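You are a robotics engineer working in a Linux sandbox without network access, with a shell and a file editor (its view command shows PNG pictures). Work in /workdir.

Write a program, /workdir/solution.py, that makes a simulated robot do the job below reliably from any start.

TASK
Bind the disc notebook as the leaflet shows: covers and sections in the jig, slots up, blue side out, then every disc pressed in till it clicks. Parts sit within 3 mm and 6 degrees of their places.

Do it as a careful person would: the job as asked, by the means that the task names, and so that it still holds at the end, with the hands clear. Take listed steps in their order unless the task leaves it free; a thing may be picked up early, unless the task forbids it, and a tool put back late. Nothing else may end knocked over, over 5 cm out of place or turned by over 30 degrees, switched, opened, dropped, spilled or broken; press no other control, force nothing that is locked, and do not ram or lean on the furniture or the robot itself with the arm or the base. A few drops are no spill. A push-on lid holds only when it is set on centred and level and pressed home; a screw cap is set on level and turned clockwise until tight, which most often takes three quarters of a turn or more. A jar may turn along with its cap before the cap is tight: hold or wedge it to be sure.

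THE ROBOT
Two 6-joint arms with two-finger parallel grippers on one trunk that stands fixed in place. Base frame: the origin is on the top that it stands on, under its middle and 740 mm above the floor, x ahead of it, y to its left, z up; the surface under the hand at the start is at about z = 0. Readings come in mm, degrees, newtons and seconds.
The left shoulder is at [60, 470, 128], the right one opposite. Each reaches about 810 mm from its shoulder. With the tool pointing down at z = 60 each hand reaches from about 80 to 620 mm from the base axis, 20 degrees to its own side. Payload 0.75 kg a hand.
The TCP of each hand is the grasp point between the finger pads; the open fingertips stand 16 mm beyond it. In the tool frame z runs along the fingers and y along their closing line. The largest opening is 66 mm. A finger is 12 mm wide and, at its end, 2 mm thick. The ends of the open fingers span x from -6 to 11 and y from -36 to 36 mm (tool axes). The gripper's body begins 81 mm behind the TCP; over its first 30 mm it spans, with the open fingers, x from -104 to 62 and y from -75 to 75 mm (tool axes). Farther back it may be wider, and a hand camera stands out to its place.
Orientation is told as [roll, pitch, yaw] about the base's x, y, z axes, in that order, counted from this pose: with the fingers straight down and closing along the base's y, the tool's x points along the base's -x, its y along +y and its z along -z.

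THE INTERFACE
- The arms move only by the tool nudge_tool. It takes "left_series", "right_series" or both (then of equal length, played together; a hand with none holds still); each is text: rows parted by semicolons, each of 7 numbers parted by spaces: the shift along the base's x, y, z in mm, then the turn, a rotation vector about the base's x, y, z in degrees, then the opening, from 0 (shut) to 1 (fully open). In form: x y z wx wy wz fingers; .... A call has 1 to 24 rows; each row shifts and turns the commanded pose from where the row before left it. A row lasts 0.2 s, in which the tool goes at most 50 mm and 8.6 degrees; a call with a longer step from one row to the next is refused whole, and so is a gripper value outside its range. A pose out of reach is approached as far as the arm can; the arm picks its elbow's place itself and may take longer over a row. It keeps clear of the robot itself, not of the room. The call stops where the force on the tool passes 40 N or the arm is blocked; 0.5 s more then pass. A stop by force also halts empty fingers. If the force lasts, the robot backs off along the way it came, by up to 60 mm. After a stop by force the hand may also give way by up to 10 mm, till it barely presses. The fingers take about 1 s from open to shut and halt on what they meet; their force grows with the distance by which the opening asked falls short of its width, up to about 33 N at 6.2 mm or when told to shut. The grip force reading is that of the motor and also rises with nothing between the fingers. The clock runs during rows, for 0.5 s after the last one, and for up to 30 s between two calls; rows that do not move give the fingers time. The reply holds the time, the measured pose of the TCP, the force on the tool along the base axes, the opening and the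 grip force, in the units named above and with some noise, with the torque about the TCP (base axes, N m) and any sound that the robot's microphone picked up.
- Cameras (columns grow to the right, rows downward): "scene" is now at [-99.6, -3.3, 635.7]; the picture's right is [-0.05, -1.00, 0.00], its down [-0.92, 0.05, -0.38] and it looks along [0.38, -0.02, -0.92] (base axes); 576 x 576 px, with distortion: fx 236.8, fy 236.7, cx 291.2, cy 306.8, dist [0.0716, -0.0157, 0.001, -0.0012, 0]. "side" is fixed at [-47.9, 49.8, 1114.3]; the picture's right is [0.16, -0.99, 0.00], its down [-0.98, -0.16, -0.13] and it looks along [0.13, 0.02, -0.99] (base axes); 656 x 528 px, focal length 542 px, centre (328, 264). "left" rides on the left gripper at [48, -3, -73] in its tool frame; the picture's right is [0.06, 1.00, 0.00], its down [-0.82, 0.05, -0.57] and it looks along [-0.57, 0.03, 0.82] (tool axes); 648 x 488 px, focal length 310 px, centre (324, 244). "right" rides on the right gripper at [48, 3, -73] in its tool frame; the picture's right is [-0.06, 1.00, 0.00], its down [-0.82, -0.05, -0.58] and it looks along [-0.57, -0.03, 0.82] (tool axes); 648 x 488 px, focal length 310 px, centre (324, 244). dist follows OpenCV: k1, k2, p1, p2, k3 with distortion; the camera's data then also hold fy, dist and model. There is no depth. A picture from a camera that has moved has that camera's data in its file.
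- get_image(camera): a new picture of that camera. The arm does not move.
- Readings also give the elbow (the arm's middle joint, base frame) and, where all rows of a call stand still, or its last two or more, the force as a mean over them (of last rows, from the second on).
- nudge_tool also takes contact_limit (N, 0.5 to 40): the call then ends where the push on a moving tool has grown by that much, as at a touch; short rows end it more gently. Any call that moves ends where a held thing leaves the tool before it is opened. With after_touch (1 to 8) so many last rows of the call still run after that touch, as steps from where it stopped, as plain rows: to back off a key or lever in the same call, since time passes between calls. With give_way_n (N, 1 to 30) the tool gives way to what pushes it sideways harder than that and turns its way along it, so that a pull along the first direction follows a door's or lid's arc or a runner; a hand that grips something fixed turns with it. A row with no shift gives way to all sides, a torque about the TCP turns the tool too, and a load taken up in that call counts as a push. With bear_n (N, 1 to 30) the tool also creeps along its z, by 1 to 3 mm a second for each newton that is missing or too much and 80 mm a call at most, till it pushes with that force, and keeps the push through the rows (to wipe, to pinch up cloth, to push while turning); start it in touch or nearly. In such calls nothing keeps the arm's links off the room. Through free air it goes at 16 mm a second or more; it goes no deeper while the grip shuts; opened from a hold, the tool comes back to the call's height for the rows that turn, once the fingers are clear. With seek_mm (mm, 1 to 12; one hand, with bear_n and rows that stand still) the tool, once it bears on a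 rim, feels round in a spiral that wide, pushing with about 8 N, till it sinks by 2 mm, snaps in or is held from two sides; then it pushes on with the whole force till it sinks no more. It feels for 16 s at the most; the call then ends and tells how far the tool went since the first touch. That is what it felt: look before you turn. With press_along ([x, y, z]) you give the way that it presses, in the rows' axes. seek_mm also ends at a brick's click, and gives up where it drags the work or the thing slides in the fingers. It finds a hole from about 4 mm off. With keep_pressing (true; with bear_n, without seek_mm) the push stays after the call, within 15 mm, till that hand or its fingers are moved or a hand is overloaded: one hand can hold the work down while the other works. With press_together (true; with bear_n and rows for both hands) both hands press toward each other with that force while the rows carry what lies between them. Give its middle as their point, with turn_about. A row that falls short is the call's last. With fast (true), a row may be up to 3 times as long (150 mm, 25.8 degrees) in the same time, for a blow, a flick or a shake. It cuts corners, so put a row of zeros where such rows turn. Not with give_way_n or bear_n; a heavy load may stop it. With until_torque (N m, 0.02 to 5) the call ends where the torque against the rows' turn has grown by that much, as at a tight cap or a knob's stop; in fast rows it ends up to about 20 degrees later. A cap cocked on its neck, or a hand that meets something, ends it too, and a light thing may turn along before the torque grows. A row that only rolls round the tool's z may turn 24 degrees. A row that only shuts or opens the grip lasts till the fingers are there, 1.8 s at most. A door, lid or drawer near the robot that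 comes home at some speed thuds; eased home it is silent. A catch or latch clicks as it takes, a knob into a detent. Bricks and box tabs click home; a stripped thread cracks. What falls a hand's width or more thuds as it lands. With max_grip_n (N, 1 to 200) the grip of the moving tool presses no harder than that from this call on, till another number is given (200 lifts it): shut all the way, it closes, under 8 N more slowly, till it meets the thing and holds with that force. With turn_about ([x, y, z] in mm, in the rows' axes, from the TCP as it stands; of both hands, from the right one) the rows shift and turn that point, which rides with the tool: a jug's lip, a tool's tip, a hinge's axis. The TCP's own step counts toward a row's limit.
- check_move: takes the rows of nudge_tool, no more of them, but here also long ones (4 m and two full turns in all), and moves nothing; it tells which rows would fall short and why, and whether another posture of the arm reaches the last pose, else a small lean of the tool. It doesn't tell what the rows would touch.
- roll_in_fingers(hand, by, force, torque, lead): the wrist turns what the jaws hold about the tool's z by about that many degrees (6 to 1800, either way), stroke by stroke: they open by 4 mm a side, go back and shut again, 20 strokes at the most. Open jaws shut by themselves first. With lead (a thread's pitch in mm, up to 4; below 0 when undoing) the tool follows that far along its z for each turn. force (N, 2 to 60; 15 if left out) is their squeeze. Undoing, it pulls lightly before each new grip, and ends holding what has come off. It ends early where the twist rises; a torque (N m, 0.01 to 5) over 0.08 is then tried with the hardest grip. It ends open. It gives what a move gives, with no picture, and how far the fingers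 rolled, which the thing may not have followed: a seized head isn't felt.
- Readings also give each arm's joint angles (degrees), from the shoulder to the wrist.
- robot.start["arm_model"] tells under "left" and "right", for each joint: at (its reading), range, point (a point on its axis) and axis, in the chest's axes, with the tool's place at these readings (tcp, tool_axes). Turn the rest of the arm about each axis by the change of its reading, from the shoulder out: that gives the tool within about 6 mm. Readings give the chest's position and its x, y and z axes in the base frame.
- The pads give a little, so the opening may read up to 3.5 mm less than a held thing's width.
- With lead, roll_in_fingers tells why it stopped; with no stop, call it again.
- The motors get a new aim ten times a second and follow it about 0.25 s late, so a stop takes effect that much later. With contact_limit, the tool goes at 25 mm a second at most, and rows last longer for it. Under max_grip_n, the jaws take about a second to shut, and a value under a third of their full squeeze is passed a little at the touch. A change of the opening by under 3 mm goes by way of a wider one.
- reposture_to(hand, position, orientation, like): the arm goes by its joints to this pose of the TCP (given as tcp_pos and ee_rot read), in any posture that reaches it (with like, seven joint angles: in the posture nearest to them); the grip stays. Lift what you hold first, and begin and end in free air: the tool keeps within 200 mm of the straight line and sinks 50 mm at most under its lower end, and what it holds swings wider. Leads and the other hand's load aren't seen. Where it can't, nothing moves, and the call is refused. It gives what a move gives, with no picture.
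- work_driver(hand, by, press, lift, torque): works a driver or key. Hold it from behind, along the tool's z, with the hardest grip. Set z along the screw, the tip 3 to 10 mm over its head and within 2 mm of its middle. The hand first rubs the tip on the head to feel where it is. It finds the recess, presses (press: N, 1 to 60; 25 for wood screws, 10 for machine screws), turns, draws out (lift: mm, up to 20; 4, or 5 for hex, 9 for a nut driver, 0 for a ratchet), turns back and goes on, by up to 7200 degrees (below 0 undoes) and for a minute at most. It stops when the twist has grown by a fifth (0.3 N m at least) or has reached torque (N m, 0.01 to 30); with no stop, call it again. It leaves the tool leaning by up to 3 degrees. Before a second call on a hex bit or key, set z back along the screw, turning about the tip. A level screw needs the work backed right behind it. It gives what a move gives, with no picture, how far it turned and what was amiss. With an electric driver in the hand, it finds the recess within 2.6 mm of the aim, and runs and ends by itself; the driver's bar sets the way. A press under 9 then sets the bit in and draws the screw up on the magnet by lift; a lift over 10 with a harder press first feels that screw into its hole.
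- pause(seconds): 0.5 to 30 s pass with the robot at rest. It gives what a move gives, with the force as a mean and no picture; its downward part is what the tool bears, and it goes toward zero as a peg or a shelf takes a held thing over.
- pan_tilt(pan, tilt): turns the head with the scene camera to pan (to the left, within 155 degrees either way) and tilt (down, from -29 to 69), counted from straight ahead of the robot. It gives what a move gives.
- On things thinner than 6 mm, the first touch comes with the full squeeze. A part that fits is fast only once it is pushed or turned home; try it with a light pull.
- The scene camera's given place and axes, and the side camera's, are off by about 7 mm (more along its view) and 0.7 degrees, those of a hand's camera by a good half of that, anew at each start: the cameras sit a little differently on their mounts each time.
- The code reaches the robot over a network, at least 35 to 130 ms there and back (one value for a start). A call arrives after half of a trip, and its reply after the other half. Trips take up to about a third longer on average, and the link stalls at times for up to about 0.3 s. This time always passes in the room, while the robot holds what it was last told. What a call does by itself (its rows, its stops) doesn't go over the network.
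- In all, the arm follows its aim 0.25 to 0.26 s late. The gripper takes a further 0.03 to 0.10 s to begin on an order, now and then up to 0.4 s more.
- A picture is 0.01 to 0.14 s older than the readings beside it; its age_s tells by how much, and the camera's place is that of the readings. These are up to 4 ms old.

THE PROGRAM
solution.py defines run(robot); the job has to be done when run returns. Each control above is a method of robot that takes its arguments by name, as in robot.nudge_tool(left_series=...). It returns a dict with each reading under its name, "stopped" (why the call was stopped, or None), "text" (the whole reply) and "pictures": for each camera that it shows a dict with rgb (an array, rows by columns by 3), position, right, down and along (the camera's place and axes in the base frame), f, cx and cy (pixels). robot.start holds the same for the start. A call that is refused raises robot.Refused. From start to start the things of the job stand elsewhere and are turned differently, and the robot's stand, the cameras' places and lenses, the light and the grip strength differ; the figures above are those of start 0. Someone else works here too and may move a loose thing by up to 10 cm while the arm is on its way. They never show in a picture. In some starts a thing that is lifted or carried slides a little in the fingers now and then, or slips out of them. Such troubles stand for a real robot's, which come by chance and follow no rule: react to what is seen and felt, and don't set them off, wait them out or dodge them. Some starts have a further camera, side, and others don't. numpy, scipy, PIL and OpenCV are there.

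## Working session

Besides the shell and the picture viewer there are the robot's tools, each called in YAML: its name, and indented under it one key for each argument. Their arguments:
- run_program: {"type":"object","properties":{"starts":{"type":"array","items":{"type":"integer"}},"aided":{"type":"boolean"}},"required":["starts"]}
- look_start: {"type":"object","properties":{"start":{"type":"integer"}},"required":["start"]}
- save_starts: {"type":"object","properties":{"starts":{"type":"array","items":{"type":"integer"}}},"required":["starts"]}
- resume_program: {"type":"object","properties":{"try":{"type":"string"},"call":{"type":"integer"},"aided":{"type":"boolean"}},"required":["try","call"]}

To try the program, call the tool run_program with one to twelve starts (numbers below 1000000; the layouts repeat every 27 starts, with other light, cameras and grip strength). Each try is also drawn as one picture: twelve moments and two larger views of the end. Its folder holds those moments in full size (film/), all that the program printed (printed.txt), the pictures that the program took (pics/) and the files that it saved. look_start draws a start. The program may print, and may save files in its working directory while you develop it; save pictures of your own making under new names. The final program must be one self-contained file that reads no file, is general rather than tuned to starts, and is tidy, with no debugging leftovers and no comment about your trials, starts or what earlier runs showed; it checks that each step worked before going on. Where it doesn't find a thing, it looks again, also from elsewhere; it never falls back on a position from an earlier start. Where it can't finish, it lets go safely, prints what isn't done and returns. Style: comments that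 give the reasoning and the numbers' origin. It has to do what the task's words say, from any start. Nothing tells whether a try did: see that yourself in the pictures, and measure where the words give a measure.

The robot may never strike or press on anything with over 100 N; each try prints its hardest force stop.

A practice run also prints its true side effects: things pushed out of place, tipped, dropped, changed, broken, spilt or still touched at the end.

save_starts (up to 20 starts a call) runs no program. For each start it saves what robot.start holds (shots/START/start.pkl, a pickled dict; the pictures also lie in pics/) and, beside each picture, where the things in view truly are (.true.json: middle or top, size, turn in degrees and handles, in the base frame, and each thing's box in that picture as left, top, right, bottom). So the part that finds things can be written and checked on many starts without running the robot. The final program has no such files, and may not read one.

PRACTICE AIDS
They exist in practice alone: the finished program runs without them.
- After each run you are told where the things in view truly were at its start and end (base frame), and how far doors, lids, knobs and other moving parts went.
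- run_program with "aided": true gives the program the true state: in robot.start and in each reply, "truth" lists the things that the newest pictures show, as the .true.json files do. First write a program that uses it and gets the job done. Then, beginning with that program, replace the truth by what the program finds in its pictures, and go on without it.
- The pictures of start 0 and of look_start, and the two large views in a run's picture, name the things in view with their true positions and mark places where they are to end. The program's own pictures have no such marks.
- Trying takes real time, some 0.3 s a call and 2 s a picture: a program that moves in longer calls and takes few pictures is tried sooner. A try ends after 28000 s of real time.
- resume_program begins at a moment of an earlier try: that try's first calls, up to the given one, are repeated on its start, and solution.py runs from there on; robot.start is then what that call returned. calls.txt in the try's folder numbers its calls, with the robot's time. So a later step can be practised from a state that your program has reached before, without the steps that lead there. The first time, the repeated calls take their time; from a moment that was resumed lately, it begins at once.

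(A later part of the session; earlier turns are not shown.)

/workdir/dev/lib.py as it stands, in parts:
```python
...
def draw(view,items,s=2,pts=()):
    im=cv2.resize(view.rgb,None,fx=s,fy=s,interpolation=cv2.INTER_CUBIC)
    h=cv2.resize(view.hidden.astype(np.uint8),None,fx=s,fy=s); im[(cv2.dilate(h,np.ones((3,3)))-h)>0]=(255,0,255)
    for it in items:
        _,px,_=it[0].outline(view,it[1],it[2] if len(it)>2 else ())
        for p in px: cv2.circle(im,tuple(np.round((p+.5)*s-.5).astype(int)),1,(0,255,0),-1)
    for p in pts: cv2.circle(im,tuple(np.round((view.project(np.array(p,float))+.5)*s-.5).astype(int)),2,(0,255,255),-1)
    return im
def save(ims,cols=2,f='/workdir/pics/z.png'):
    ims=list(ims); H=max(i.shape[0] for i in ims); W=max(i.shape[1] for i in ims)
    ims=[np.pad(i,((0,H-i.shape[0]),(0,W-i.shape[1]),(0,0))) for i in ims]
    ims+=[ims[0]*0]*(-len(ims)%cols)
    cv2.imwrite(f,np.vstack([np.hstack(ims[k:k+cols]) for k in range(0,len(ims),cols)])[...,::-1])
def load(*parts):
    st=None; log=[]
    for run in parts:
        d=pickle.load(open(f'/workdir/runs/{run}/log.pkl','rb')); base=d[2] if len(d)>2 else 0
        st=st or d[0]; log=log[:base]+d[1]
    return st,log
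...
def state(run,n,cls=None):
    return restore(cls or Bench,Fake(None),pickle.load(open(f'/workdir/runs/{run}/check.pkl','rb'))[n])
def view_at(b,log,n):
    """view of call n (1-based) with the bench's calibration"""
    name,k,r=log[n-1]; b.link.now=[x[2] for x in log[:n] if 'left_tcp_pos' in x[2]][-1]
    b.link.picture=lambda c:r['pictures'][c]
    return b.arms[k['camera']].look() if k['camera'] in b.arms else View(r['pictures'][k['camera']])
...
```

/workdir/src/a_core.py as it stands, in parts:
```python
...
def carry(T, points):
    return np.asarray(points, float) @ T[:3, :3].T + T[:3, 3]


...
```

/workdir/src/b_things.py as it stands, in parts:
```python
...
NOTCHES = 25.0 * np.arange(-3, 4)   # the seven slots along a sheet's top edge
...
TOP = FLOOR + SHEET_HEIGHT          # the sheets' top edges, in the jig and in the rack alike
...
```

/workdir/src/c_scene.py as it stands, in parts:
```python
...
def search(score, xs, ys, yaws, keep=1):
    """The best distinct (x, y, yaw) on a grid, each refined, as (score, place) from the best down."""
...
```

run_program:
  starts: [2,4,5,9,7,14,6,8,10,11,15,16]
  aided: true

```text
start 2: the program ran to its end; ended at 780 s after 419 calls; force stops 0; side effects: none; picture: runs/021_start2/film.png
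truly, at the start (base frame, mm): black back cover middle [101.0, 256.0, 62.0], turned -75.0 degrees; yellow leaf section middle [146.0, 268.0, 62.0], turned -75.0 degrees; white leaf section middle [233.0, 291.0, 62.0], turned -75.0 degrees; pink leaf section middle [59.0, 245.0, 62.0], turned -75.0 degrees; blue front cover middle [190.0, 280.0, 62.0], turned -75.0 degrees; binding disc middle [65.0, -226.0, 32.0], turned -96.0 degrees; binding disc middle [61.0, -265.0, 32.0], turned -96.0 degrees; binding disc middle [56.0, -305.0, 32.0], turned -96.0 degrees; binding disc middle [52.0, -345.0, 32.0], turned -96.0 degrees; binding disc middle [132.0, -253.0, 32.0], turned -96.0 degrees; binding disc middle [128.0, -293.0, 32.0], turned -96.0 degrees; binding disc middle [124.0, -333.0, 32.0], turned -96.0 degrees; disc notebook leaflet middle [422.0, 38.0, 133.0], turned -93.0 degrees; sheet rack middle [146.0, 268.0, 21.0], turned -75.0 degrees; left clip middle [490.0, -403.0, 64.0], turned to -0.0 degrees (shut 0.0, open 100.0); disc stand middle [92.0, -289.0, 11.0], turned -96.0 degrees
truly, at the end (base frame, mm): black back cover middle [166.0, 1.0, 62.0], turned -90.0 degrees; yellow leaf section middle [162.0, 1.0, 62.0], turned -90.0 degrees; white leaf section middle [156.0, 0.0, 62.0], turned -90.0 degrees; pink leaf section middle [149.0, 1.0, 62.0], turned -90.0 degrees; blue front cover middle [144.0, 1.0, 62.0], turned -90.0 degrees; binding disc middle [155.0, -75.0, 120.0], turned -90.0 degrees; binding disc middle [156.0, 50.0, 120.0], turned -90.0 degrees; binding disc middle [156.0, 0.0, 120.0], turned -90.0 degrees; binding disc middle [156.0, -50.0, 120.0], turned -90.0 degrees; binding disc middle [156.0, 75.0, 120.0], turned -90.0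 degrees; binding disc middle [156.0, 25.0, 120.0], turned -90.0 degrees; binding disc middle [156.0, -25.0, 120.0], turned -90.0 degrees; left clip middle [490.0, -403.0, 64.0], turned to -0.0 degrees (shut 0.0, open 100.0); box lid middle [510.0, -500.0, 78.0], turned -78.0 degrees; sheet rack middle [146.0, 268.0, 21.0], turned -75.0 degrees; clip box middle [510.0, -500.0, 38.0], turned -78.0 degrees
truly, parts that move: left clip turns from 0 (shut) to 100 (open) degrees: -0 at the start, -0 to -0 on the way, -0 at the end

start 4: the program ran to its end; ended at 727 s after 412 calls; force stops 0; side effects: none; picture: runs/021_start4/film.png
truly, at the start (base frame, mm): black back cover middle [77.0, 164.0, 62.0], turned -58.0 degrees; yellow leaf section middle [116.0, 189.0, 62.0], turned -58.0 degrees; white leaf section middle [193.0, 236.0, 62.0], turned -58.0 degrees; pink leaf section middle [40.0, 141.0, 62.0], turned -58.0 degrees; blue front cover middle [156.0, 213.0, 62.0], turned -58.0 degrees; binding disc middle [134.0, -246.0, 32.0], turned -99.0 degrees; binding disc middle [128.0, -286.0, 32.0], turned -99.0 degrees; binding disc middle [122.0, -325.0, 32.0], turned -99.0 degrees; binding disc middle [116.0, -365.0, 32.0], turned -99.0 degrees; binding disc middle [201.0, -276.0, 32.0], turned -99.0 degrees; binding disc middle [195.0, -316.0, 32.0], turned -99.0 degrees; binding disc middle [189.0, -355.0, 32.0], turned -99.0 degrees; disc notebook leaflet middle [454.0, -97.0, 133.0], turned -84.0 degrees; sheet rack middle [116.0, 189.0, 21.0], turned -58.0 degrees; disc stand middle [159.0, -310.0, 11.0], turned -99.0 degrees; left clip middle [539.0, -453.0, 64.0], turned to -0.0 degrees (shut 0.0, open 100.0)
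truly, at the end (base frame, mm): black back cover middle [217.0, -50.0, 62.0], turned -90.0 degrees; yellow leaf section middle [210.0, -50.0, 62.0], turned -90.0 degrees; white leaf section middle [204.0, -50.0, 62.0], turned -90.0 degrees; pink leaf section middle [198.0, -50.0, 62.0], turned -90.0 degrees; blue front cover middle [194.0, -49.0, 62.0], turned -90.0 degrees; binding disc middle [204.0, -125.0, 120.0], turned -90.0 degrees; binding disc middle [204.0, -25.0, 120.0], turned -90.0 degrees; binding disc middle [204.0, -75.0, 120.0], turned -90.0 degrees; binding disc middle [204.0, -100.0, 120.0], turned -90.0 degrees; binding disc middle [204.0, 25.0, 120.0], turned -90.0 degrees; binding disc middle [204.0, 0.0, 120.0], turned -90.0 degrees; binding disc middle [204.0, -50.0, 120.0], turned -90.0 degrees; disc stand middle [181.0, -287.0, 11.0], turned -95.0 degrees; left clip middle [539.0, -453.0, 64.0], turned to -0.0 degrees (shut 0.0, open 100.0); box lid middle [560.0, -550.0, 78.0], turned -78.0 degrees; pen pot middle [560.0, 470.0, 49.0], turned -90.0 degrees
truly, parts that move: left clip turns from 0 (shut) to 100 (open) degrees: -0 at the start, -0 to -0 on the way, -0 at the end

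start 5: the program ran to its end; ended at 618 s after 339 calls; force stops 0; side effects: none; picture: runs/021_start5/film.png
truly, at the start (base frame, mm): black back cover middle [99.0, 255.0, 62.0], turned -77.0 degrees; yellow leaf section middle [144.0, 265.0, 62.0], turned -77.0 degrees; white leaf section middle [232.0, 285.0, 62.0], turned -77.0 degrees; pink leaf section middle [56.0, 246.0, 62.0], turned -77.0 degrees; blue front cover middle [190.0, 275.0, 62.0], turned -77.0 degrees; binding disc middle [-25.0, -210.0, 32.0], turned -58.0 degrees; binding disc middle [-4.0, -244.0, 32.0], turned -58.0 degrees; binding disc middle [17.0, -278.0, 32.0], turned -58.0 degrees; binding disc middle [38.0, -312.0, 32.0], turned -58.0 degrees; binding disc middle [45.0, -190.0, 32.0], turned -58.0 degrees; binding disc middle [66.0, -224.0, 32.0], turned -58.0 degrees; binding disc middle [87.0, -258.0, 32.0], turned -58.0 degrees; disc notebook leaflet middle [407.0, 18.0, 133.0], turned -91.0 degrees; sheet rack middle [144.0, 265.0, 21.0], turned -77.0 degrees; left clip middle [490.0, -403.0, 64.0], turned to -0.0 degrees (shut 0.0, open 100.0); pen pot middle [510.0, 520.0, 49.0], turned -90.0 degrees
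truly, at the end (base frame, mm): black back cover middle [167.0, 1.0, 62.0], turned -90.0 degrees; yellow leaf section middle [161.0, 1.0, 62.0], turned -90.0 degrees; white leaf section middle [155.0, 0.0, 62.0], turned -90.0 degrees; pink leaf section middle [149.0, 1.0, 62.0], turned -90.0 degrees; blue front cover middle [144.0, 1.0, 62.0], turned -90.0 degrees; binding disc middle [-20.0, -175.0, 32.0], turned -63.0 degrees; binding disc middle [155.0, 75.0, 120.0], turned -90.0 degrees; binding disc middle [15.0, -247.0, 32.0], turned -63.0 degrees; binding disc middle [34.0, -282.0, 32.0], turned -63.0 degrees; binding disc middle [53.0, -161.0, 32.0], turned -64.0 degrees; binding disc middle [155.0, 50.0, 120.0], turned -90.0 degrees; binding disc middle [89.0, -233.0, 32.0], turned -64.0 degrees; disc stand middle [38.0, -212.0, 11.0], turned -64.0 degrees; sheet rack middle [145.0, 265.0, 21.0], turned -77.0 degrees; pen pot middle [510.0, 520.0, 49.0], turned -90.0 degrees; disc notebook leaflet middle [407.0, 18.0, 133.0], turned -91.0 degrees
truly, parts that move: left clip turns from 0 (shut) to 100 (open) degrees: -0 at the start, -0 to -0 on the way, -0 at the end
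Traceback (most recent call last):
  File "solution.py", line 1576, in main
    b.bind_discs()
    ~~~~~~~~~~~~^^
  File "solution.py", line 1519, in bind_discs
    self.take_disc()
    ~~~~~~~~~~~~~~^^
  File "solution.py", line 1457, in take_disc
    grip = self.hover_over_disc(number)
  File "solution.py", line 1434, in hover_over_disc
    raise Unfinished('a disc was not found')
<run_path>.Unfinished: a disc was not found

start 9: the program ran to its end; ended at 829 s after 457 calls; force stops 0; side effects: none; picture: runs/021_start9/film.png
truly, at the start (base frame, mm): black back cover middle [62.0, 260.0, 62.0], turned -95.0 degrees; yellow leaf section middle [108.0, 256.0, 62.0], turned -95.0 degrees; white leaf section middle [198.0, 249.0, 62.0], turned -95.0 degrees; pink leaf section middle [18.0, 264.0, 62.0], turned -95.0 degrees; blue front cover middle [154.0, 252.0, 62.0], turned -95.0 degrees; binding disc middle [158.0, -226.0, 32.0], turned -124.0 degrees; binding disc middle [135.0, -260.0, 32.0], turned -124.0 degrees; binding disc middle [113.0, -293.0, 32.0], turned -124.0 degrees; binding disc middle [91.0, -326.0, 32.0], turned -124.0 degrees; binding disc middle [205.0, -282.0, 32.0], turned -124.0 degrees; binding disc middle [183.0, -315.0, 32.0], turned -124.0 degrees; binding disc middle [160.0, -348.0, 32.0], turned -124.0 degrees; disc notebook leaflet middle [390.0, 74.0, 133.0], turned -79.0 degrees; disc stand middle [152.0, -295.0, 11.0], turned -124.0 degrees; sheet rack middle [108.0, 256.0, 21.0], turned -95.0 degrees; left clip middle [539.0, -403.0, 64.0], turned to -0.0 degrees (shut 0.0, open 100.0)
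truly, at the end (base frame, mm): black back cover middle [216.0, 0.0, 62.0], turned -90.0 degrees; yellow leaf section middle [212.0, 0.0, 62.0], turned -90.0 degrees; white leaf section middle [206.0, 0.0, 62.0], turned -90.0 degrees; pink leaf section middle [198.0, 0.0, 62.0], turned -90.0 degrees; blue front cover middle [194.0, 0.0, 62.0], turned -90.0 degrees; binding disc middle [206.0, -75.0, 120.0], turned -90.0 degrees; binding disc middle [206.0, 50.0, 120.0], turned -90.0 degrees; binding disc middle [206.0, 0.0, 120.0], turned -90.0 degrees; binding disc middle [206.0, -50.0, 120.0], turned -90.0 degrees; binding disc middle [206.0, 75.0, 120.0], turned -91.0 degrees; binding disc middle [206.0, 25.0, 120.0], turned -90.0 degrees; binding disc middle [206.0, -25.0, 120.0], turned -90.0 degrees; disc stand middle [160.0, -280.0, 11.0], turned -121.0 degrees; left clip middle [539.0, -403.0, 64.0], turned to -0.0 degrees (shut 0.0, open 100.0); sheet rack middle [107.0, 257.0, 21.0], turned -95.0 degrees; box lid middle [560.0, -500.0, 78.0], turned -78.0 degrees
truly, parts that move: left clip turns from 0 (shut) to 100 (open) degrees: -0 at the start, -0 to -0 on the way, -0 at the end

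start 7: the program ran to its end; ended at 795 s after 433 calls; force stops 0; side effects: none; picture: runs/021_start7/film.png
truly, at the start (base frame, mm): black back cover middle [165.0, 210.0, 62.0], turned -92.0 degrees; yellow leaf section middle [211.0, 208.0, 62.0], turned -92.0 degrees; white leaf section middle [301.0, 206.0, 62.0], turned -92.0 degrees; pink leaf section middle [121.0, 211.0, 62.0], turned -92.0 degrees; blue front cover middle [257.0, 207.0, 62.0], turned -92.0 degrees; binding disc middle [24.0, -130.0, 32.0], turned -96.0 degrees; binding disc middle [20.0, -170.0, 32.0], turned -96.0 degrees; binding disc middle [16.0, -210.0, 32.0], turned -96.0 degrees; binding disc middle [12.0, -249.0, 32.0], turned -96.0 degrees; binding disc middle [92.0, -157.0, 32.0], turned -96.0 degrees; binding disc middle [88.0, -197.0, 32.0], turned -96.0 degrees; binding disc middle [83.0, -237.0, 32.0], turned -96.0 degrees; disc notebook leaflet middle [414.0, -153.0, 133.0], turned -99.0 degrees; sheet rack middle [211.0, 208.0, 21.0], turned -92.0 degrees; disc stand middle [52.0, -193.0, 11.0], turned -96.0 degrees; pen pot middle [560.0, 470.0, 49.0], turned -90.0 degrees
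truly, at the end (base frame, mm): black back cover middle [216.0, -49.0, 62.0], turned -90.0 degrees; yellow leaf section middle [211.0, -49.0, 62.0], turned -90.0 degrees; white leaf section middle [204.0, -50.0, 62.0], turned -90.0 degrees; pink leaf section middle [198.0, -49.0, 62.0], turned -90.0 degrees; blue front cover middle [194.0, -49.0, 62.0], turned -90.0 degrees; binding disc middle [204.0, -125.0, 120.0], turned -90.0 degrees; binding disc middle [204.0, 0.0, 120.0], turned -90.0 degrees; binding disc middle [204.0, -50.0, 120.0], turned -90.0 degrees; binding disc middle [204.0, -100.0, 120.0], turned -90.0 degrees; binding disc middle [204.0, 25.0, 120.0], turned -90.0 degrees; binding disc middle [204.0, -25.0, 120.0], turned -90.0 degrees; binding disc middle [204.0, -75.0, 120.0], turned -90.0 degrees; left clip middle [540.0, -453.0, 64.0], turned to -0.0 degrees (shut 0.0, open 100.0); sheet rack middle [211.0, 208.0, 21.0], turned -92.0 degrees; box lid middle [560.0, -550.0, 78.0], turned -78.0 degrees; disc notebook leaflet middle [414.0, -153.0, 133.0], turned -99.0 degrees
truly, parts that move: left clip turns from 0 (shut) to 100 (open) degrees: -0 at the start, -0 to -0 on the way, -0 at the end

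start 14: the program ran to its end; ended at 793 s after 446 calls; force stops 0; side effects: none; picture: runs/021_start14/film.png
truly, at the start (base frame, mm): black back cover middle [120.0, 242.0, 62.0], turned -106.0 degrees; yellow leaf section middle [165.0, 229.0, 62.0], turned -106.0 degrees; white leaf section middle [251.0, 204.0, 62.0], turned -106.0 degrees; pink leaf section middle [78.0, 254.0, 62.0], turned -106.0 degrees; blue front cover middle [209.0, 217.0, 62.0], turned -106.0 degrees; binding disc middle [106.0, -242.0, 32.0], turned -106.0 degrees; binding disc middle [95.0, -281.0, 32.0], turned -106.0 degrees; binding disc middle [85.0, -319.0, 32.0], turned -106.0 degrees; binding disc middle [74.0, -358.0, 32.0], turned -106.0 degrees; binding disc middle [168.0, -280.0, 32.0], turned -106.0 degrees; binding disc middle [157.0, -319.0, 32.0], turned -106.0 degrees; binding disc middle [147.0, -357.0, 32.0], turned -106.0 degrees; disc notebook leaflet middle [466.0, -146.0, 133.0], turned -99.0 degrees; sheet rack middle [165.0, 229.0, 21.0], turned -106.0 degrees; disc stand middle [123.0, -309.0, 11.0], turned -106.0 degrees; left clip middle [540.0, -453.0, 64.0], turned to -0.0 degrees (shut 0.0, open 100.0)
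truly, at the end (base frame, mm): black back cover middle [215.0, -49.0, 62.0], turned -90.0 degrees; yellow leaf section middle [211.0, -49.0, 62.0], turned -90.0 degrees; white leaf section middle [204.0, -49.0, 62.0], turned -90.0 degrees; pink leaf section middle [198.0, -49.0, 62.0], turned -90.0 degrees; blue front cover middle [194.0, -49.0, 62.0], turned -90.0 degrees; binding disc middle [205.0, -124.0, 120.0], turned -90.0 degrees; binding disc middle [204.0, 1.0, 120.0], turned -90.0 degrees; binding disc middle [204.0, -49.0, 120.0], turned -90.0 degrees; binding disc middle [205.0, -99.0, 120.0], turned -90.0 degrees; binding disc middle [204.0, 26.0, 120.0], turned -90.0 degrees; binding disc middle [204.0, -24.0, 120.0], turned -90.0 degrees; binding disc middle [205.0, -74.0, 120.0], turned -90.0 degrees; disc stand middle [116.0, -286.0, 11.0], turned -101.0 degrees; left clip middle [540.0, -453.0, 64.0], turned to -0.0 degrees (shut 0.0, open 100.0); sheet rack middle [165.0, 229.0, 21.0], turned -106.0 degrees; box lid middle [560.0, -550.0, 78.0], turned -78.0 degrees
truly, parts that move: left clip turns from 0 (shut) to 100 (open) degrees: -0 at the start, -0 to -0 on the way, -0 at the end

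start 6: the program ran to its end; ended at 929 s after 474 calls; force stops 0; side effects: none; picture: runs/021_start6/film.png
truly, at the start (base frame, mm): black back cover middle [107.0, 220.0, 62.0], turned -91.0 degrees; yellow leaf section middle [154.0, 219.0, 62.0], turned -91.0 degrees; white leaf section middle [244.0, 218.0, 62.0], turned -91.0 degrees; pink leaf section middle [64.0, 221.0, 62.0], turned -91.0 degrees; blue front cover middle [200.0, 219.0, 62.0], turned -91.0 degrees; binding disc middle [187.0, -246.0, 32.0], turned -97.0 degrees; binding disc middle [181.0, -286.0, 32.0], turned -97.0 degrees; binding disc middle [176.0, -326.0, 32.0], turned -97.0 degrees; binding disc middle [171.0, -365.0, 32.0], turned -97.0 degrees; binding disc middle [253.0, -275.0, 32.0], turned -97.0 degrees; binding disc middle [248.0, -315.0, 32.0], turned -97.0 degrees; binding disc middle [243.0, -354.0, 32.0], turned -97.0 degrees; disc notebook leaflet middle [441.0, 47.0, 133.0], turned -95.0 degrees; disc stand middle [212.0, -310.0, 11.0], turned -97.0 degrees; left clip middle [539.0, -453.0, 64.0], turned to -0.0 degrees (shut 0.0, open 100.0); sheet rack middle [154.0, 219.0, 21.0], turned -91.0 degrees
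truly, at the end (base frame, mm): black back cover middle [215.0, -50.0, 62.0], turned -90.0 degrees; yellow leaf section middle [211.0, -50.0, 62.0], turned -90.0 degrees; white leaf section middle [205.0, -50.0, 62.0], turned -90.0 degrees; pink leaf section middle [198.0, -50.0, 62.0], turned -90.0 degrees; blue front cover middle [194.0, -50.0, 62.0], turned -90.0 degrees; binding disc middle [204.0, 25.0, 120.0], turned -90.0 degrees; binding disc middle [204.0, -25.0, 120.0], turned -90.0 degrees; binding disc middle [205.0, -75.0, 120.0], turned -90.0 degrees; binding disc middle [205.0, -100.0, 120.0], turned -90.0 degrees; binding disc middle [205.0, -125.0, 120.0], turned -90.0 degrees; binding disc middle [204.0, 0.0, 120.0], turned -90.0 degrees; binding disc middle [205.0, -50.0, 120.0], turned -90.0 degrees; disc stand middle [218.0, -302.0, 11.0], turned -96.0 degrees; left clip middle [539.0, -453.0, 64.0], turned to -0.0 degrees (shut 0.0, open 100.0); sheet rack middle [154.0, 219.0, 21.0], turned -91.0 degrees; box lid middle [560.0, -550.0, 78.0], turned -78.0 degrees
truly, parts that move: left clip turns from 0 (shut) to 100 (open) degrees: -0 at the start, -0 to -0 on the way, -0 at the end

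start 8: the program ran to its end; ended at 781 s after 426 calls; force stops 0; side effects: none; picture: runs/021_start8/film.png
truly, at the start (base frame, mm): black back cover middle [95.0, 271.0, 62.0], turned -88.0 degrees; yellow leaf section middle [141.0, 273.0, 62.0], turned -88.0 degrees; white leaf section middle [231.0, 276.0, 62.0], turned -88.0 degrees; pink leaf section middle [51.0, 269.0, 62.0], turned -88.0 degrees; blue front cover middle [187.0, 275.0, 62.0], turned -88.0 degrees; binding disc middle [22.0, -194.0, 32.0], turned -118.0 degrees; binding disc middle [3.0, -229.0, 32.0], turned -118.0 degrees; binding disc middle [-16.0, -264.0, 32.0], turned -118.0 degrees; binding disc middle [-35.0, -299.0, 32.0], turned -118.0 degrees; binding disc middle [74.0, -244.0, 32.0], turned -118.0 degrees; binding disc middle [55.0, -280.0, 32.0], turned -118.0 degrees; binding disc middle [36.0, -315.0, 32.0], turned -118.0 degrees; box lid middle [510.0, -500.0, 78.0], turned -78.0 degrees; left clip middle [489.0, -403.0, 64.0], turned to -0.0 degrees (shut 0.0, open 100.0); clip box middle [510.0, -500.0, 38.0], turned -78.0 degrees; disc notebook leaflet middle [411.0, 89.0, 133.0], turned -98.0 degrees
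truly, at the end (base frame, mm): black back cover middle [166.0, 0.0, 62.0], turned -90.0 degrees; yellow leaf section middle [161.0, 0.0, 62.0], turned -90.0 degrees; white leaf section middle [155.0, 0.0, 62.0], turned -90.0 degrees; pink leaf section middle [149.0, 0.0, 62.0], turned -90.0 degrees; blue front cover middle [144.0, 1.0, 62.0], turned -90.0 degrees; binding disc middle [155.0, -75.0, 120.0], turned -90.0 degrees; binding disc middle [155.0, 75.0, 120.0], turned -90.0 degrees; binding disc middle [155.0, 25.0, 120.0], turned -90.0 degrees; binding disc middle [155.0, 0.0, 120.0], turned -90.0 degrees; binding disc middle [155.0, 50.0, 120.0], turned -90.0 degrees; binding disc middle [155.0, -25.0, 120.0], turned -90.0 degrees; binding disc middle [155.0, -50.0, 120.0], turned -90.0 degrees; left clip middle [489.0, -403.0, 64.0], turned to -0.0 degrees (shut 0.0, open 100.0); box lid middle [510.0, -500.0, 78.0], turned -78.0 degrees; sheet rack middle [142.0, 273.0, 21.0], turned -88.0 degrees; pen pot middle [510.0, 520.0, 49.0], turned -90.0 degrees
truly, parts that move: left clip turns from 0 (shut) to 100 (open) degrees: -0 at the start, -0 to -0 on the way, -0 at the end; right clip turns from 0 (shut) to 100 (open) degrees: -0 at the start, -0 to -0 on the way, -0 at the end

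start 10: the program ran to its end; ended at 809 s after 431 calls; force stops 0; side effects: none; picture: runs/021_start10/film.png
truly, at the start (base frame, mm): black back cover middle [122.0, 258.0, 62.0], turned -89.0 degrees; yellow leaf section middle [168.0, 258.0, 62.0], turned -89.0 degrees; white leaf section middle [258.0, 259.0, 62.0], turned -89.0 degrees; pink leaf section middle [78.0, 257.0, 62.0], turned -89.0 degrees; blue front cover middle [214.0, 259.0, 62.0], turned -89.0 degrees; binding disc middle [178.0, -183.0, 32.0], turned -108.0 degrees; binding disc middle [166.0, -221.0, 32.0], turned -108.0 degrees; binding disc middle [153.0, -259.0, 32.0], turned -108.0 degrees; binding disc middle [141.0, -297.0, 32.0], turned -108.0 degrees; binding disc middle [238.0, -224.0, 32.0], turned -108.0 degrees; binding disc middle [226.0, -262.0, 32.0], turned -108.0 degrees; binding disc middle [214.0, -300.0, 32.0], turned -108.0 degrees; disc notebook leaflet middle [476.0, 7.0, 133.0], turned -77.0 degrees; sheet rack middle [168.0, 258.0, 21.0], turned -89.0 degrees; disc stand middle [192.0, -251.0, 11.0], turned -108.0 degrees; left clip middle [540.0, -403.0, 64.0], turned to -0.0 degrees (shut 0.0, open 100.0)
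truly, at the end (base frame, mm): black back cover middle [216.0, 0.0, 62.0], turned -90.0 degrees; yellow leaf section middle [210.0, 0.0, 62.0], turned -90.0 degrees; white leaf section middle [204.0, 0.0, 62.0], turned -90.0 degrees; pink leaf section middle [198.0, 0.0, 62.0], turned -90.0 degrees; blue front cover middle [194.0, 0.0, 62.0], turned -90.0 degrees; binding disc middle [204.0, -75.0, 120.0], turned -90.0 degrees; binding disc middle [204.0, 50.0, 120.0], turned -90.0 degrees; binding disc middle [204.0, 0.0, 120.0], turned -90.0 degrees; binding disc middle [204.0, -50.0, 120.0], turned -90.0 degrees; binding disc middle [204.0, 75.0, 120.0], turned -90.0 degrees; binding disc middle [204.0, 25.0, 120.0], turned -90.0 degrees; binding disc middle [204.0, -25.0, 120.0], turned -90.0 degrees; disc stand middle [189.0, -256.0, 11.0], turned -108.0 degrees; sheet rack middle [168.0, 258.0, 21.0], turned -89.0 degrees; left clip middle [540.0, -403.0, 64.0], turned to -0.0 degrees (shut 0.0, open 100.0); box lid middle [560.0, -500.0, 78.0], turned -78.0 degrees
truly, parts that move: left clip turns from 0 (shut) to 100 (open) degrees: -0 at the start, -0 to -0 on the way, -0 at the end

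start 11: the program ran to its end; ended at 744 s after 419 calls; force stops 0; side effects: none; picture: runs/021_start11/film.png
truly, at the start (base frame, mm): black back cover middle [44.0, 215.0, 62.0], turned -72.0 degrees; yellow leaf section middle [88.0, 229.0, 62.0], turned -72.0 degrees; white leaf section middle [173.0, 258.0, 62.0], turned -72.0 degrees; pink leaf section middle [3.0, 201.0, 62.0], turned -72.0 degrees; blue front cover middle [132.0, 244.0, 62.0], turned -72.0 degrees; binding disc middle [82.0, -238.0, 32.0], turned -66.0 degrees; binding disc middle [98.0, -275.0, 32.0], turned -66.0 degrees; binding disc middle [114.0, -311.0, 32.0], turned -66.0 degrees; binding disc middle [130.0, -348.0, 32.0], turned -66.0 degrees; binding disc middle [154.0, -228.0, 32.0], turned -66.0 degrees; binding disc middle [170.0, -265.0, 32.0], turned -66.0 degrees; binding disc middle [186.0, -302.0, 32.0], turned -66.0 degrees; disc notebook leaflet middle [391.0, -37.0, 133.0], turned -82.0 degrees; disc stand middle [137.0, -280.0, 11.0], turned -66.0 degrees; left clip middle [489.0, -403.0, 64.0], turned to -0.0 degrees (shut 0.0, open 100.0); sheet rack middle [88.0, 229.0, 21.0], turned -72.0 degrees
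truly, at the end (base frame, mm): black back cover middle [166.0, 0.0, 62.0], turned -90.0 degrees; yellow leaf section middle [162.0, 0.0, 62.0], turned -90.0 degrees; white leaf section middle [156.0, 0.0, 62.0], turned -90.0 degrees; pink leaf section middle [149.0, 0.0, 62.0], turned -90.0 degrees; blue front cover middle [144.0, 0.0, 62.0], turned -90.0 degrees; binding disc middle [155.0, 75.0, 120.0], turned -90.0 degrees; binding disc middle [156.0, 25.0, 120.0], turned -90.0 degrees; binding disc middle [156.0, -25.0, 120.0], turned -90.0 degrees; binding disc middle [156.0, -50.0, 120.0], turned -90.0 degrees; binding disc middle [156.0, -75.0, 120.0], turned -90.0 degrees; binding disc middle [156.0, 50.0, 120.0], turned -90.0 degrees; binding disc middle [156.0, 0.0, 120.0], turned -90.0 degrees; left clip middle [489.0, -403.0, 64.0], turned to -0.0 degrees (shut 0.0, open 100.0); box lid middle [510.0, -500.0, 78.0], turned -78.0 degrees; disc stand middle [141.0, -258.0, 11.0], turned -72.0 degrees; pen pot middle [510.0, 520.0, 49.0], turned -90.0 degrees
truly, parts that move: left clip turns from 0 (shut) to 100 (open) degrees: -0 at the start, -0 to -0 on the way, -0 at the end

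start 15: the program ran to its end; ended at 979 s after 531 calls; force stops 0; side effects: none; picture: runs/021_start15/film.png
truly, at the start (base frame, mm): black back cover middle [79.0, 219.0, 62.0], turned -82.0 degrees; yellow leaf section middle [125.0, 225.0, 62.0], turned -82.0 degrees; white leaf section middle [215.0, 238.0, 62.0], turned -82.0 degrees; pink leaf section middle [36.0, 213.0, 62.0], turned -82.0 degrees; blue front cover middle [171.0, 232.0, 62.0], turned -82.0 degrees; binding disc middle [135.0, -222.0, 32.0], turned -120.0 degrees; binding disc middle [115.0, -257.0, 32.0], turned -120.0 degrees; binding disc middle [95.0, -291.0, 32.0], turned -120.0 degrees; binding disc middle [75.0, -326.0, 32.0], turned -120.0 degrees; binding disc middle [186.0, -274.0, 32.0], turned -120.0 degrees; binding disc middle [166.0, -309.0, 32.0], turned -120.0 degrees; binding disc middle [146.0, -343.0, 32.0], turned -120.0 degrees; disc notebook leaflet middle [455.0, 17.0, 133.0], turned -76.0 degrees; disc stand middle [134.0, -291.0, 11.0], turned -120.0 degrees; left clip middle [539.0, -453.0, 64.0], turned to -0.0 degrees (shut 0.0, open 100.0); sheet rack middle [125.0, 225.0, 21.0], turned -82.0 degrees
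truly, at the end (base frame, mm): black back cover middle [216.0, -50.0, 62.0], turned -90.0 degrees; yellow leaf section middle [212.0, -50.0, 62.0], turned -90.0 degrees; white leaf section middle [206.0, -50.0, 62.0], turned -90.0 degrees; pink leaf section middle [199.0, -50.0, 62.0], turned -90.0 degrees; blue front cover middle [194.0, -50.0, 62.0], turned -90.0 degrees; binding disc middle [206.0, -125.0, 120.0], turned -90.0 degrees; binding disc middle [206.0, 0.0, 120.0], turned -90.0 degrees; binding disc middle [206.0, -50.0, 120.0], turned -90.0 degrees; binding disc middle [206.0, -100.0, 120.0], turned -90.0 degrees; binding disc middle [206.0, 25.0, 120.0], turned -90.0 degrees; binding disc middle [206.0, -25.0, 120.0], turned -90.0 degrees; binding disc middle [206.0, -75.0, 120.0], turned -90.0 degrees; left clip middle [539.0, -453.0, 64.0], turned to -0.0 degrees (shut 0.0, open 100.0); disc stand middle [140.0, -264.0, 11.0], turned -115.0 degrees; sheet rack middle [125.0, 225.0, 21.0], turned -82.0 degrees; box lid middle [560.0, -550.0, 78.0], turned -78.0 degrees
truly, parts that move: left clip turns from 0 (shut) to 100 (open) degrees: -0 at the start, -0 to -0 on the way, -0 at the end

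start 16: the program ran to its end; ended at 851 s after 450 calls; force stops 0; side effects: none; picture: runs/021_start16/film.png
truly, at the start (base frame, mm): black back cover middle [159.0, 229.0, 62.0], turned -101.0 degrees; yellow leaf section middle [204.0, 221.0, 62.0], turned -101.0 degrees; white leaf section middle [293.0, 204.0, 62.0], turned -101.0 degrees; pink leaf section middle [116.0, 237.0, 62.0], turned -101.0 degrees; blue front cover middle [250.0, 212.0, 62.0], turned -101.0 degrees; binding disc middle [185.0, -232.0, 32.0], turned -115.0 degrees; binding disc middle [167.0, -268.0, 32.0], turned -115.0 degrees; binding disc middle [150.0, -304.0, 32.0], turned -115.0 degrees; binding disc middle [133.0, -340.0, 32.0], turned -115.0 degrees; binding disc middle [239.0, -280.0, 32.0], turned -115.0 degrees; binding disc middle [222.0, -316.0, 32.0], turned -115.0 degrees; binding disc middle [205.0, -352.0, 32.0], turned -115.0 degrees; disc notebook leaflet middle [451.0, -52.0, 133.0], turned -89.0 degrees; sheet rack middle [204.0, 221.0, 21.0], turned -101.0 degrees; left clip middle [539.0, -453.0, 64.0], turned to -0.0 degrees (shut 0.0, open 100.0); disc stand middle [189.0, -300.0, 11.0], turned -115.0 degrees
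truly, at the end (base frame, mm): black back cover middle [216.0, -50.0, 62.0], turned -90.0 degrees; yellow leaf section middle [211.0, -50.0, 62.0], turned -90.0 degrees; white leaf section middle [205.0, -50.0, 62.0], turned -90.0 degrees; pink leaf section middle [199.0, -50.0, 62.0], turned -90.0 degrees; blue front cover middle [194.0, -50.0, 62.0], turned -90.0 degrees; binding disc middle [205.0, -125.0, 120.0], turned -90.0 degrees; binding disc middle [205.0, 0.0, 120.0], turned -90.0 degrees; binding disc middle [205.0, -50.0, 120.0], turned -90.0 degrees; binding disc middle [205.0, -100.0, 120.0], turned -90.0 degrees; binding disc middle [205.0, 25.0, 120.0], turned -90.0 degrees; binding disc middle [205.0, -25.0, 120.0], turned -90.0 degrees; binding disc middle [205.0, -75.0, 120.0], turned -90.0 degrees; disc stand middle [208.0, -290.0, 11.0], turned -115.0 degrees; left clip middle [539.0, -453.0, 64.0], turned to -0.0 degrees (shut 0.0, open 100.0); sheet rack middle [204.0, 221.0, 21.0], turned -101.0 degrees; box lid middle [560.0, -550.0, 78.0], turned -78.0 degrees
truly, parts that move: left clip turns from 0 (shut) to 100 (open) degrees: -0 at the start, -0 to -0 on the way, -0 at the end
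```

```bash
cd /workdir && awk '/CHECKPOINT centred/{f=1} f' runs/021_start5/notes.txt | grep -v "^  \|Trace" | cut -c1-130 | head -48; cat > dev/sum.py <<'EOF'
import re,sys,glob
for d in sorted(glob.glob(f'/workdir/runs/{sys.argv[1]}_*'),key=lambda d:int(d.split('start')[1])):
    t=open(d+'/notes.txt').read()
    n=lambda p: len(re.findall(p,t))
    v=lambda p,k: [float(re.findall(r'-?\d+\.\d+',l)[k]) for l in t.split('\n') if re.search(p,l)]
    ih=v('in hand',2); 
    print(d.split('/')[-1],'over',n(r'\] over'),'press',n(r'\] press'),'snap',n('heard: snap'),'heldup',n('held up'),'missed',n('missed'),'felt',v(r'\] felt',0),'seek',n(r'\] seek'),'None',n('held None'),'seated',n('seated'),'pack',n(r'\] pack'),'STOP',n('STOP'),'REF',n('REFUSED'),'reach',n('out of reach'),
      'slide',round(min(ih or [0])),'heldz',round(max(v(r'held \[',2) or [0])),'tilt',max([int(x) for x in re.findall(r'grip angle (\d+)',t)] or [0]),set(re.findall(r'heard: (?!snap)(.*)',t)) or '')
EOF
python3 dev/sum.py 021
```

```text
[248] CHECKPOINT centred wall 549 sim 448.7
[252] stand [  35.60 -242.80] -57.8 0.94
[254] stand [  53.60 -269.60] -53.0 0.99
[254] disc 0 [ 6.14 -2.26 -1.72  2.36  0.90 -7.89] 0.59 0.81
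[255] grip angle 0 234.1
[258] last look [ 1.05 -0.83  0.21 -2.26 -1.26  0.49] 0.46 0.77
[261] taken [ 0.21 -1.34 -2.68 -0.76 -0.47  0.04] 3.9
[262] slid [ 3.00 36.00  0.00] [-0.30 -2.70 -2.34 -0.91 -0.29  0.35] [-1.1, -6.7, 0.3]
[265] held [ 0.97  0.00 13.63] pack [0.60 0.40] 1.11
[270] over [-0.31  0.26 17.20]
[271] TEXT heard: snap
[271] press [-0.42  0.19  0.77] [1.7, 7.1, 4.3]
[275] CHECKPOINT disc 1 wall 598 sim 504.5
[277] stand [  39.20 -212.60] -61.9 0.98
[279] stand [  38.80 -211.60] -63.3 0.97
[279] disc 5 [-0.33 -0.84  1.16 -0.22 -0.08  0.37] 0.51 0.95
[280] grip angle 0 273.53
[286] last look [ 0.34 -0.38 -0.07 -2.08 -1.06 -2.70] 0.6 0.8
[289] taken [ 0.00  0.41 -0.41 -0.06  0.16  0.13] 3.9
[292] held [ 1.39  0.00 17.22] pack [1.40 0.30] 1.11
[298] over [ 0.62 -0.32 21.07]
[299] press [-1.35  0.33  2.17] [1.2, 5.0, 3.1]
[300] TEXT heard: snap
[300] press [-1.87  0.03 -1.03] [1.7, 3.9, 12.6]
[304] CHECKPOINT disc 2 wall 646 sim 560.7
[306] stand [  38.40 -213.40] -64.0 0.77
[308] stand [  37.20 -212.40] -64.6 0.71
[308] disc 1 [ 4.85 -3.17  0.08 -1.60 -0.76  0.54] 0.09 0.0
[310] seek stand [  38.70 -198.90] -64.0 0.8
[313] stand [  38.30 -212.50] -64.4 0.77
[315] stand [  37.30 -212.50] -65.1 0.71
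[315] disc 1 [ 3.79 -1.23 -0.42  1.84  0.87  0.85] 0.15 0.0
[317] seek stand [  38.80 -199.00] -63.7 0.8
[320] stand [  38.40 -212.60] -64.2 0.77
[322] stand [  37.00 -212.20] -65.2 0.7
[322] disc 1 [ 4.44 -1.98  0.21  2.34  1.10  0.52] 0.2 0.0
[324] seek stand [  38.50 -198.70] -63.6 0.79
[327] stand [  38.50 -213.10] -64.5 0.77
[329] stand [  37.50 -212.90] -64.6 0.7
[329] disc 1 [ 4.04 -0.78  0.15  2.37  1.14  0.24] 0.16 0.0
[331] seek stand [  38.40 -199.10] -63.8 0.79
[334] stand [  38.00 -213.10] -64.2 0.77
[336] stand [  37.60 -213.10] -64.2 0.7
[336] disc 1 [3.66 0.10 0.14 1.19 0.59 0.74] 0.13 0.0
[338] seek stand [  38.20 -198.70] -63.6 0.79
<run_path>.Unfinished: a disc was not found
021_start2 over 7 press 7 snap 7 heldup 0 missed 0 felt [] seek 0 None 0 seated 5 pack 8 STOP 0 REF 0 reach 0 slide -3 heldz 15 tilt 7 
021_start4 over 7 press 7 snap 7 heldup 0 missed 0 felt [] seek 0 None 0 seated 5 pack 8 STOP 0 REF 0 reach 0 slide -2 heldz 21 tilt 7 
021_start5 over 2 press 3 snap 2 heldup 0 missed 0 felt [] seek 5 None 0 seated 5 pack 3 STOP 0 REF 0 reach 0 slide -6 heldz 17 tilt 0 
021_start6 over 8 press 9 snap 7 heldup 0 missed 0 felt [] seek 0 None 0 seated 6 pack 9 STOP 0 REF 0 reach 0 slide -14 heldz 15 tilt 7 
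021_start7 over 7 press 7 snap 7 heldup 0 missed 0 felt [] seek 0 None 0 seated 5 pack 8 STOP 0 REF 0 reach 0 slide -1 heldz 17 tilt 0 
021_start8 over 7 press 7 snap 7 heldup 0 missed 0 felt [] seek 0 None 0 seated 5 pack 8 STOP 0 REF 0 reach 0 slide -5 heldz 17 tilt 7 
021_start9 over 7 press 8 snap 7 heldup 0 missed 0 felt [] seek 0 None 2 seated 5 pack 6 STOP 0 REF 0 reach 0 slide -5 heldz 16 tilt 7 
021_start10 over 7 press 8 snap 7 heldup 0 missed 0 felt [] seek 0 None 0 seated 5 pack 8 STOP 0 REF 0 reach 0 slide -1 heldz 17 tilt 0 
021_start11 over 7 press 8 snap 7 heldup 0 missed 0 felt [] seek 0 None 0 seated 5 pack 8 STOP 0 REF 0 reach 0 slide -2 heldz 16 tilt 7 
021_start14 over 7 press 7 snap 7 heldup 0 missed 0 felt [] seek 0 None 0 seated 5 pack 8 STOP 0 REF 0 reach 0 slide -1 heldz 17 tilt 7 
021_start15 over 8 press 9 snap 7 heldup 0 missed 0 felt [110.67, 110.56] seek 0 None 0 seated 7 pack 9 STOP 0 REF 0 reach 0 slide -2 heldz 18 tilt 7 
021_start16 over 10 press 13 snap 7 heldup 0 missed 0 felt [] seek 0 None 0 seated 5 pack 11 STOP 0 REF 0 reach 0 slide -2 heldz 16 tilt 0 
```

```bash
cd /workdir && for s in 16 6 15; do echo "== $s"; grep -E "held \[|held None|\] over|\] press|CHECKPOINT disc" runs/021_start$s/notes.txt | awk '/CHECKPOINT/{if(c>3)printf "%s",b; b="";c=0;next}{b=b $0 "\n";c++}' | cut -c1-90; done; grep "held None" runs/021_start9/notes.txt; cat > /tmp/v.py <<'EOF'
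exec(open('/workdir/dev/lib.py').read())
import re
ims=[]
for s,pat in ((9,'held None'),(16,r'held \[')):
    run=f'021_start{s}'; st,log=load(run); b=state(run,max(pickle.load(open(f'/workdir/runs/{run}/check.pkl','rb'))))
    L=[int(re.match(r'\[(\d+)',l).group(1)) for l in open(f'/workdir/runs/{run}/notes.txt') if re.search(pat,l)]
    for n in L[:4]:
        v=view_at(b,log,n); ims.append(draw(v,[],2,[carry(b.jig,(x,0,TOP)) for x in NOTCHES])[130:560,430:850])
save(ims,3)
EOF
python3 /tmp/v.py
```

```text
== 16
[266] held [7.69 0.00 6.47] pack [ 0.70 -0.00] 1.11
[272] over [ 0.01  0.50 18.70]
[273] press [ 0.17 -2.70  4.56] [0.6, 3.7, 15.3]
[274] press [ 0.06 -2.79  4.35] [-1.4, -1.1, 22.1]
[276] held [ 2.94  0.00 12.09] pack [0.80 0.30] 1.13
[282] over [ 0.38  0.27 19.34]
[283] press [-0.60 -1.28 -0.95] [-0.4, -2.4, 8.8]
[302] held [ 6.00  0.00 11.78] pack [ 0.90 -0.10] 1.08
[308] over [-0.75  0.04 16.92]
[309] press [-0.11 -0.31  2.25] [0.4, 0.7, 14.6]
[310] press [-0.32 -0.69  2.13] [-1.0, -2.8, 20.3]
[312] held [ 2.62  0.00 15.84] pack [ 0.80 -0.00] 1.08
[314] over [-0.07 -0.03 17.96]
[315] press [-1.05 -0.97 -1.56] [0.4, 1.8, 13.1]
[383] held [ 3.55  0.00 11.70] pack [ 0.30 -0.00] 1.09
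[388] over [ 0.25  0.16 17.30]
[389] press [-0.18 -1.65  2.46] [-0.4, -1.7, 17.0]
[390] press [-0.27 -2.71  2.26] [-1.9, -5.4, 26.2]
[392] held [ 0.38  0.00 15.71] pack [ 0.00 -1.60] 1.1
[396] over [-0.05 -0.16 18.38]
[397] press [-0.71 -0.49 -1.82] [0.2, -0.8, 13.7]
== 6
[336] held [ 4.81  0.00 12.66] pack [0.80 0.80] 1.05
[338] over [ 0.02 -0.13 18.79]
[339] press [ 0.11 -0.39  2.74] [1.4, 2.0, 14.2]
[340] press [-0.01 -0.29  2.72] [-0.6, -2.6, 20.1]
[342] held [ 2.35  0.00 14.33] pack [0.70 0.50] 0.41
[345] over [-0.17 -0.07 17.92]
[346] press [-0.59  0.27  1.88] [0.9, 1.1, 14.3]
== 15
[412] held [ 6.14  0.00 11.15] pack [ 0.40 -0.20] 1.04
[416] over [ 0.01  0.22 16.87]
[417] press [-0.57 -1.97  4.65] [0.2, -2.0, 18.1]
[418] press [-0.57 -2.46  4.52] [-1.1, -3.6, 27.2]
[420] held [ 0.87  0.00 17.79] pack [ 0.50 -0.30] 1.08
[425] over [ 0.13 -0.19 17.69]
[426] press [-0.85 -0.90 -1.97] [0.3, 0.2, 12.3]
[373] held None pack [0.60 0.70] 1.08
[424] held None pack [-0.40 -0.00] 1.08
```

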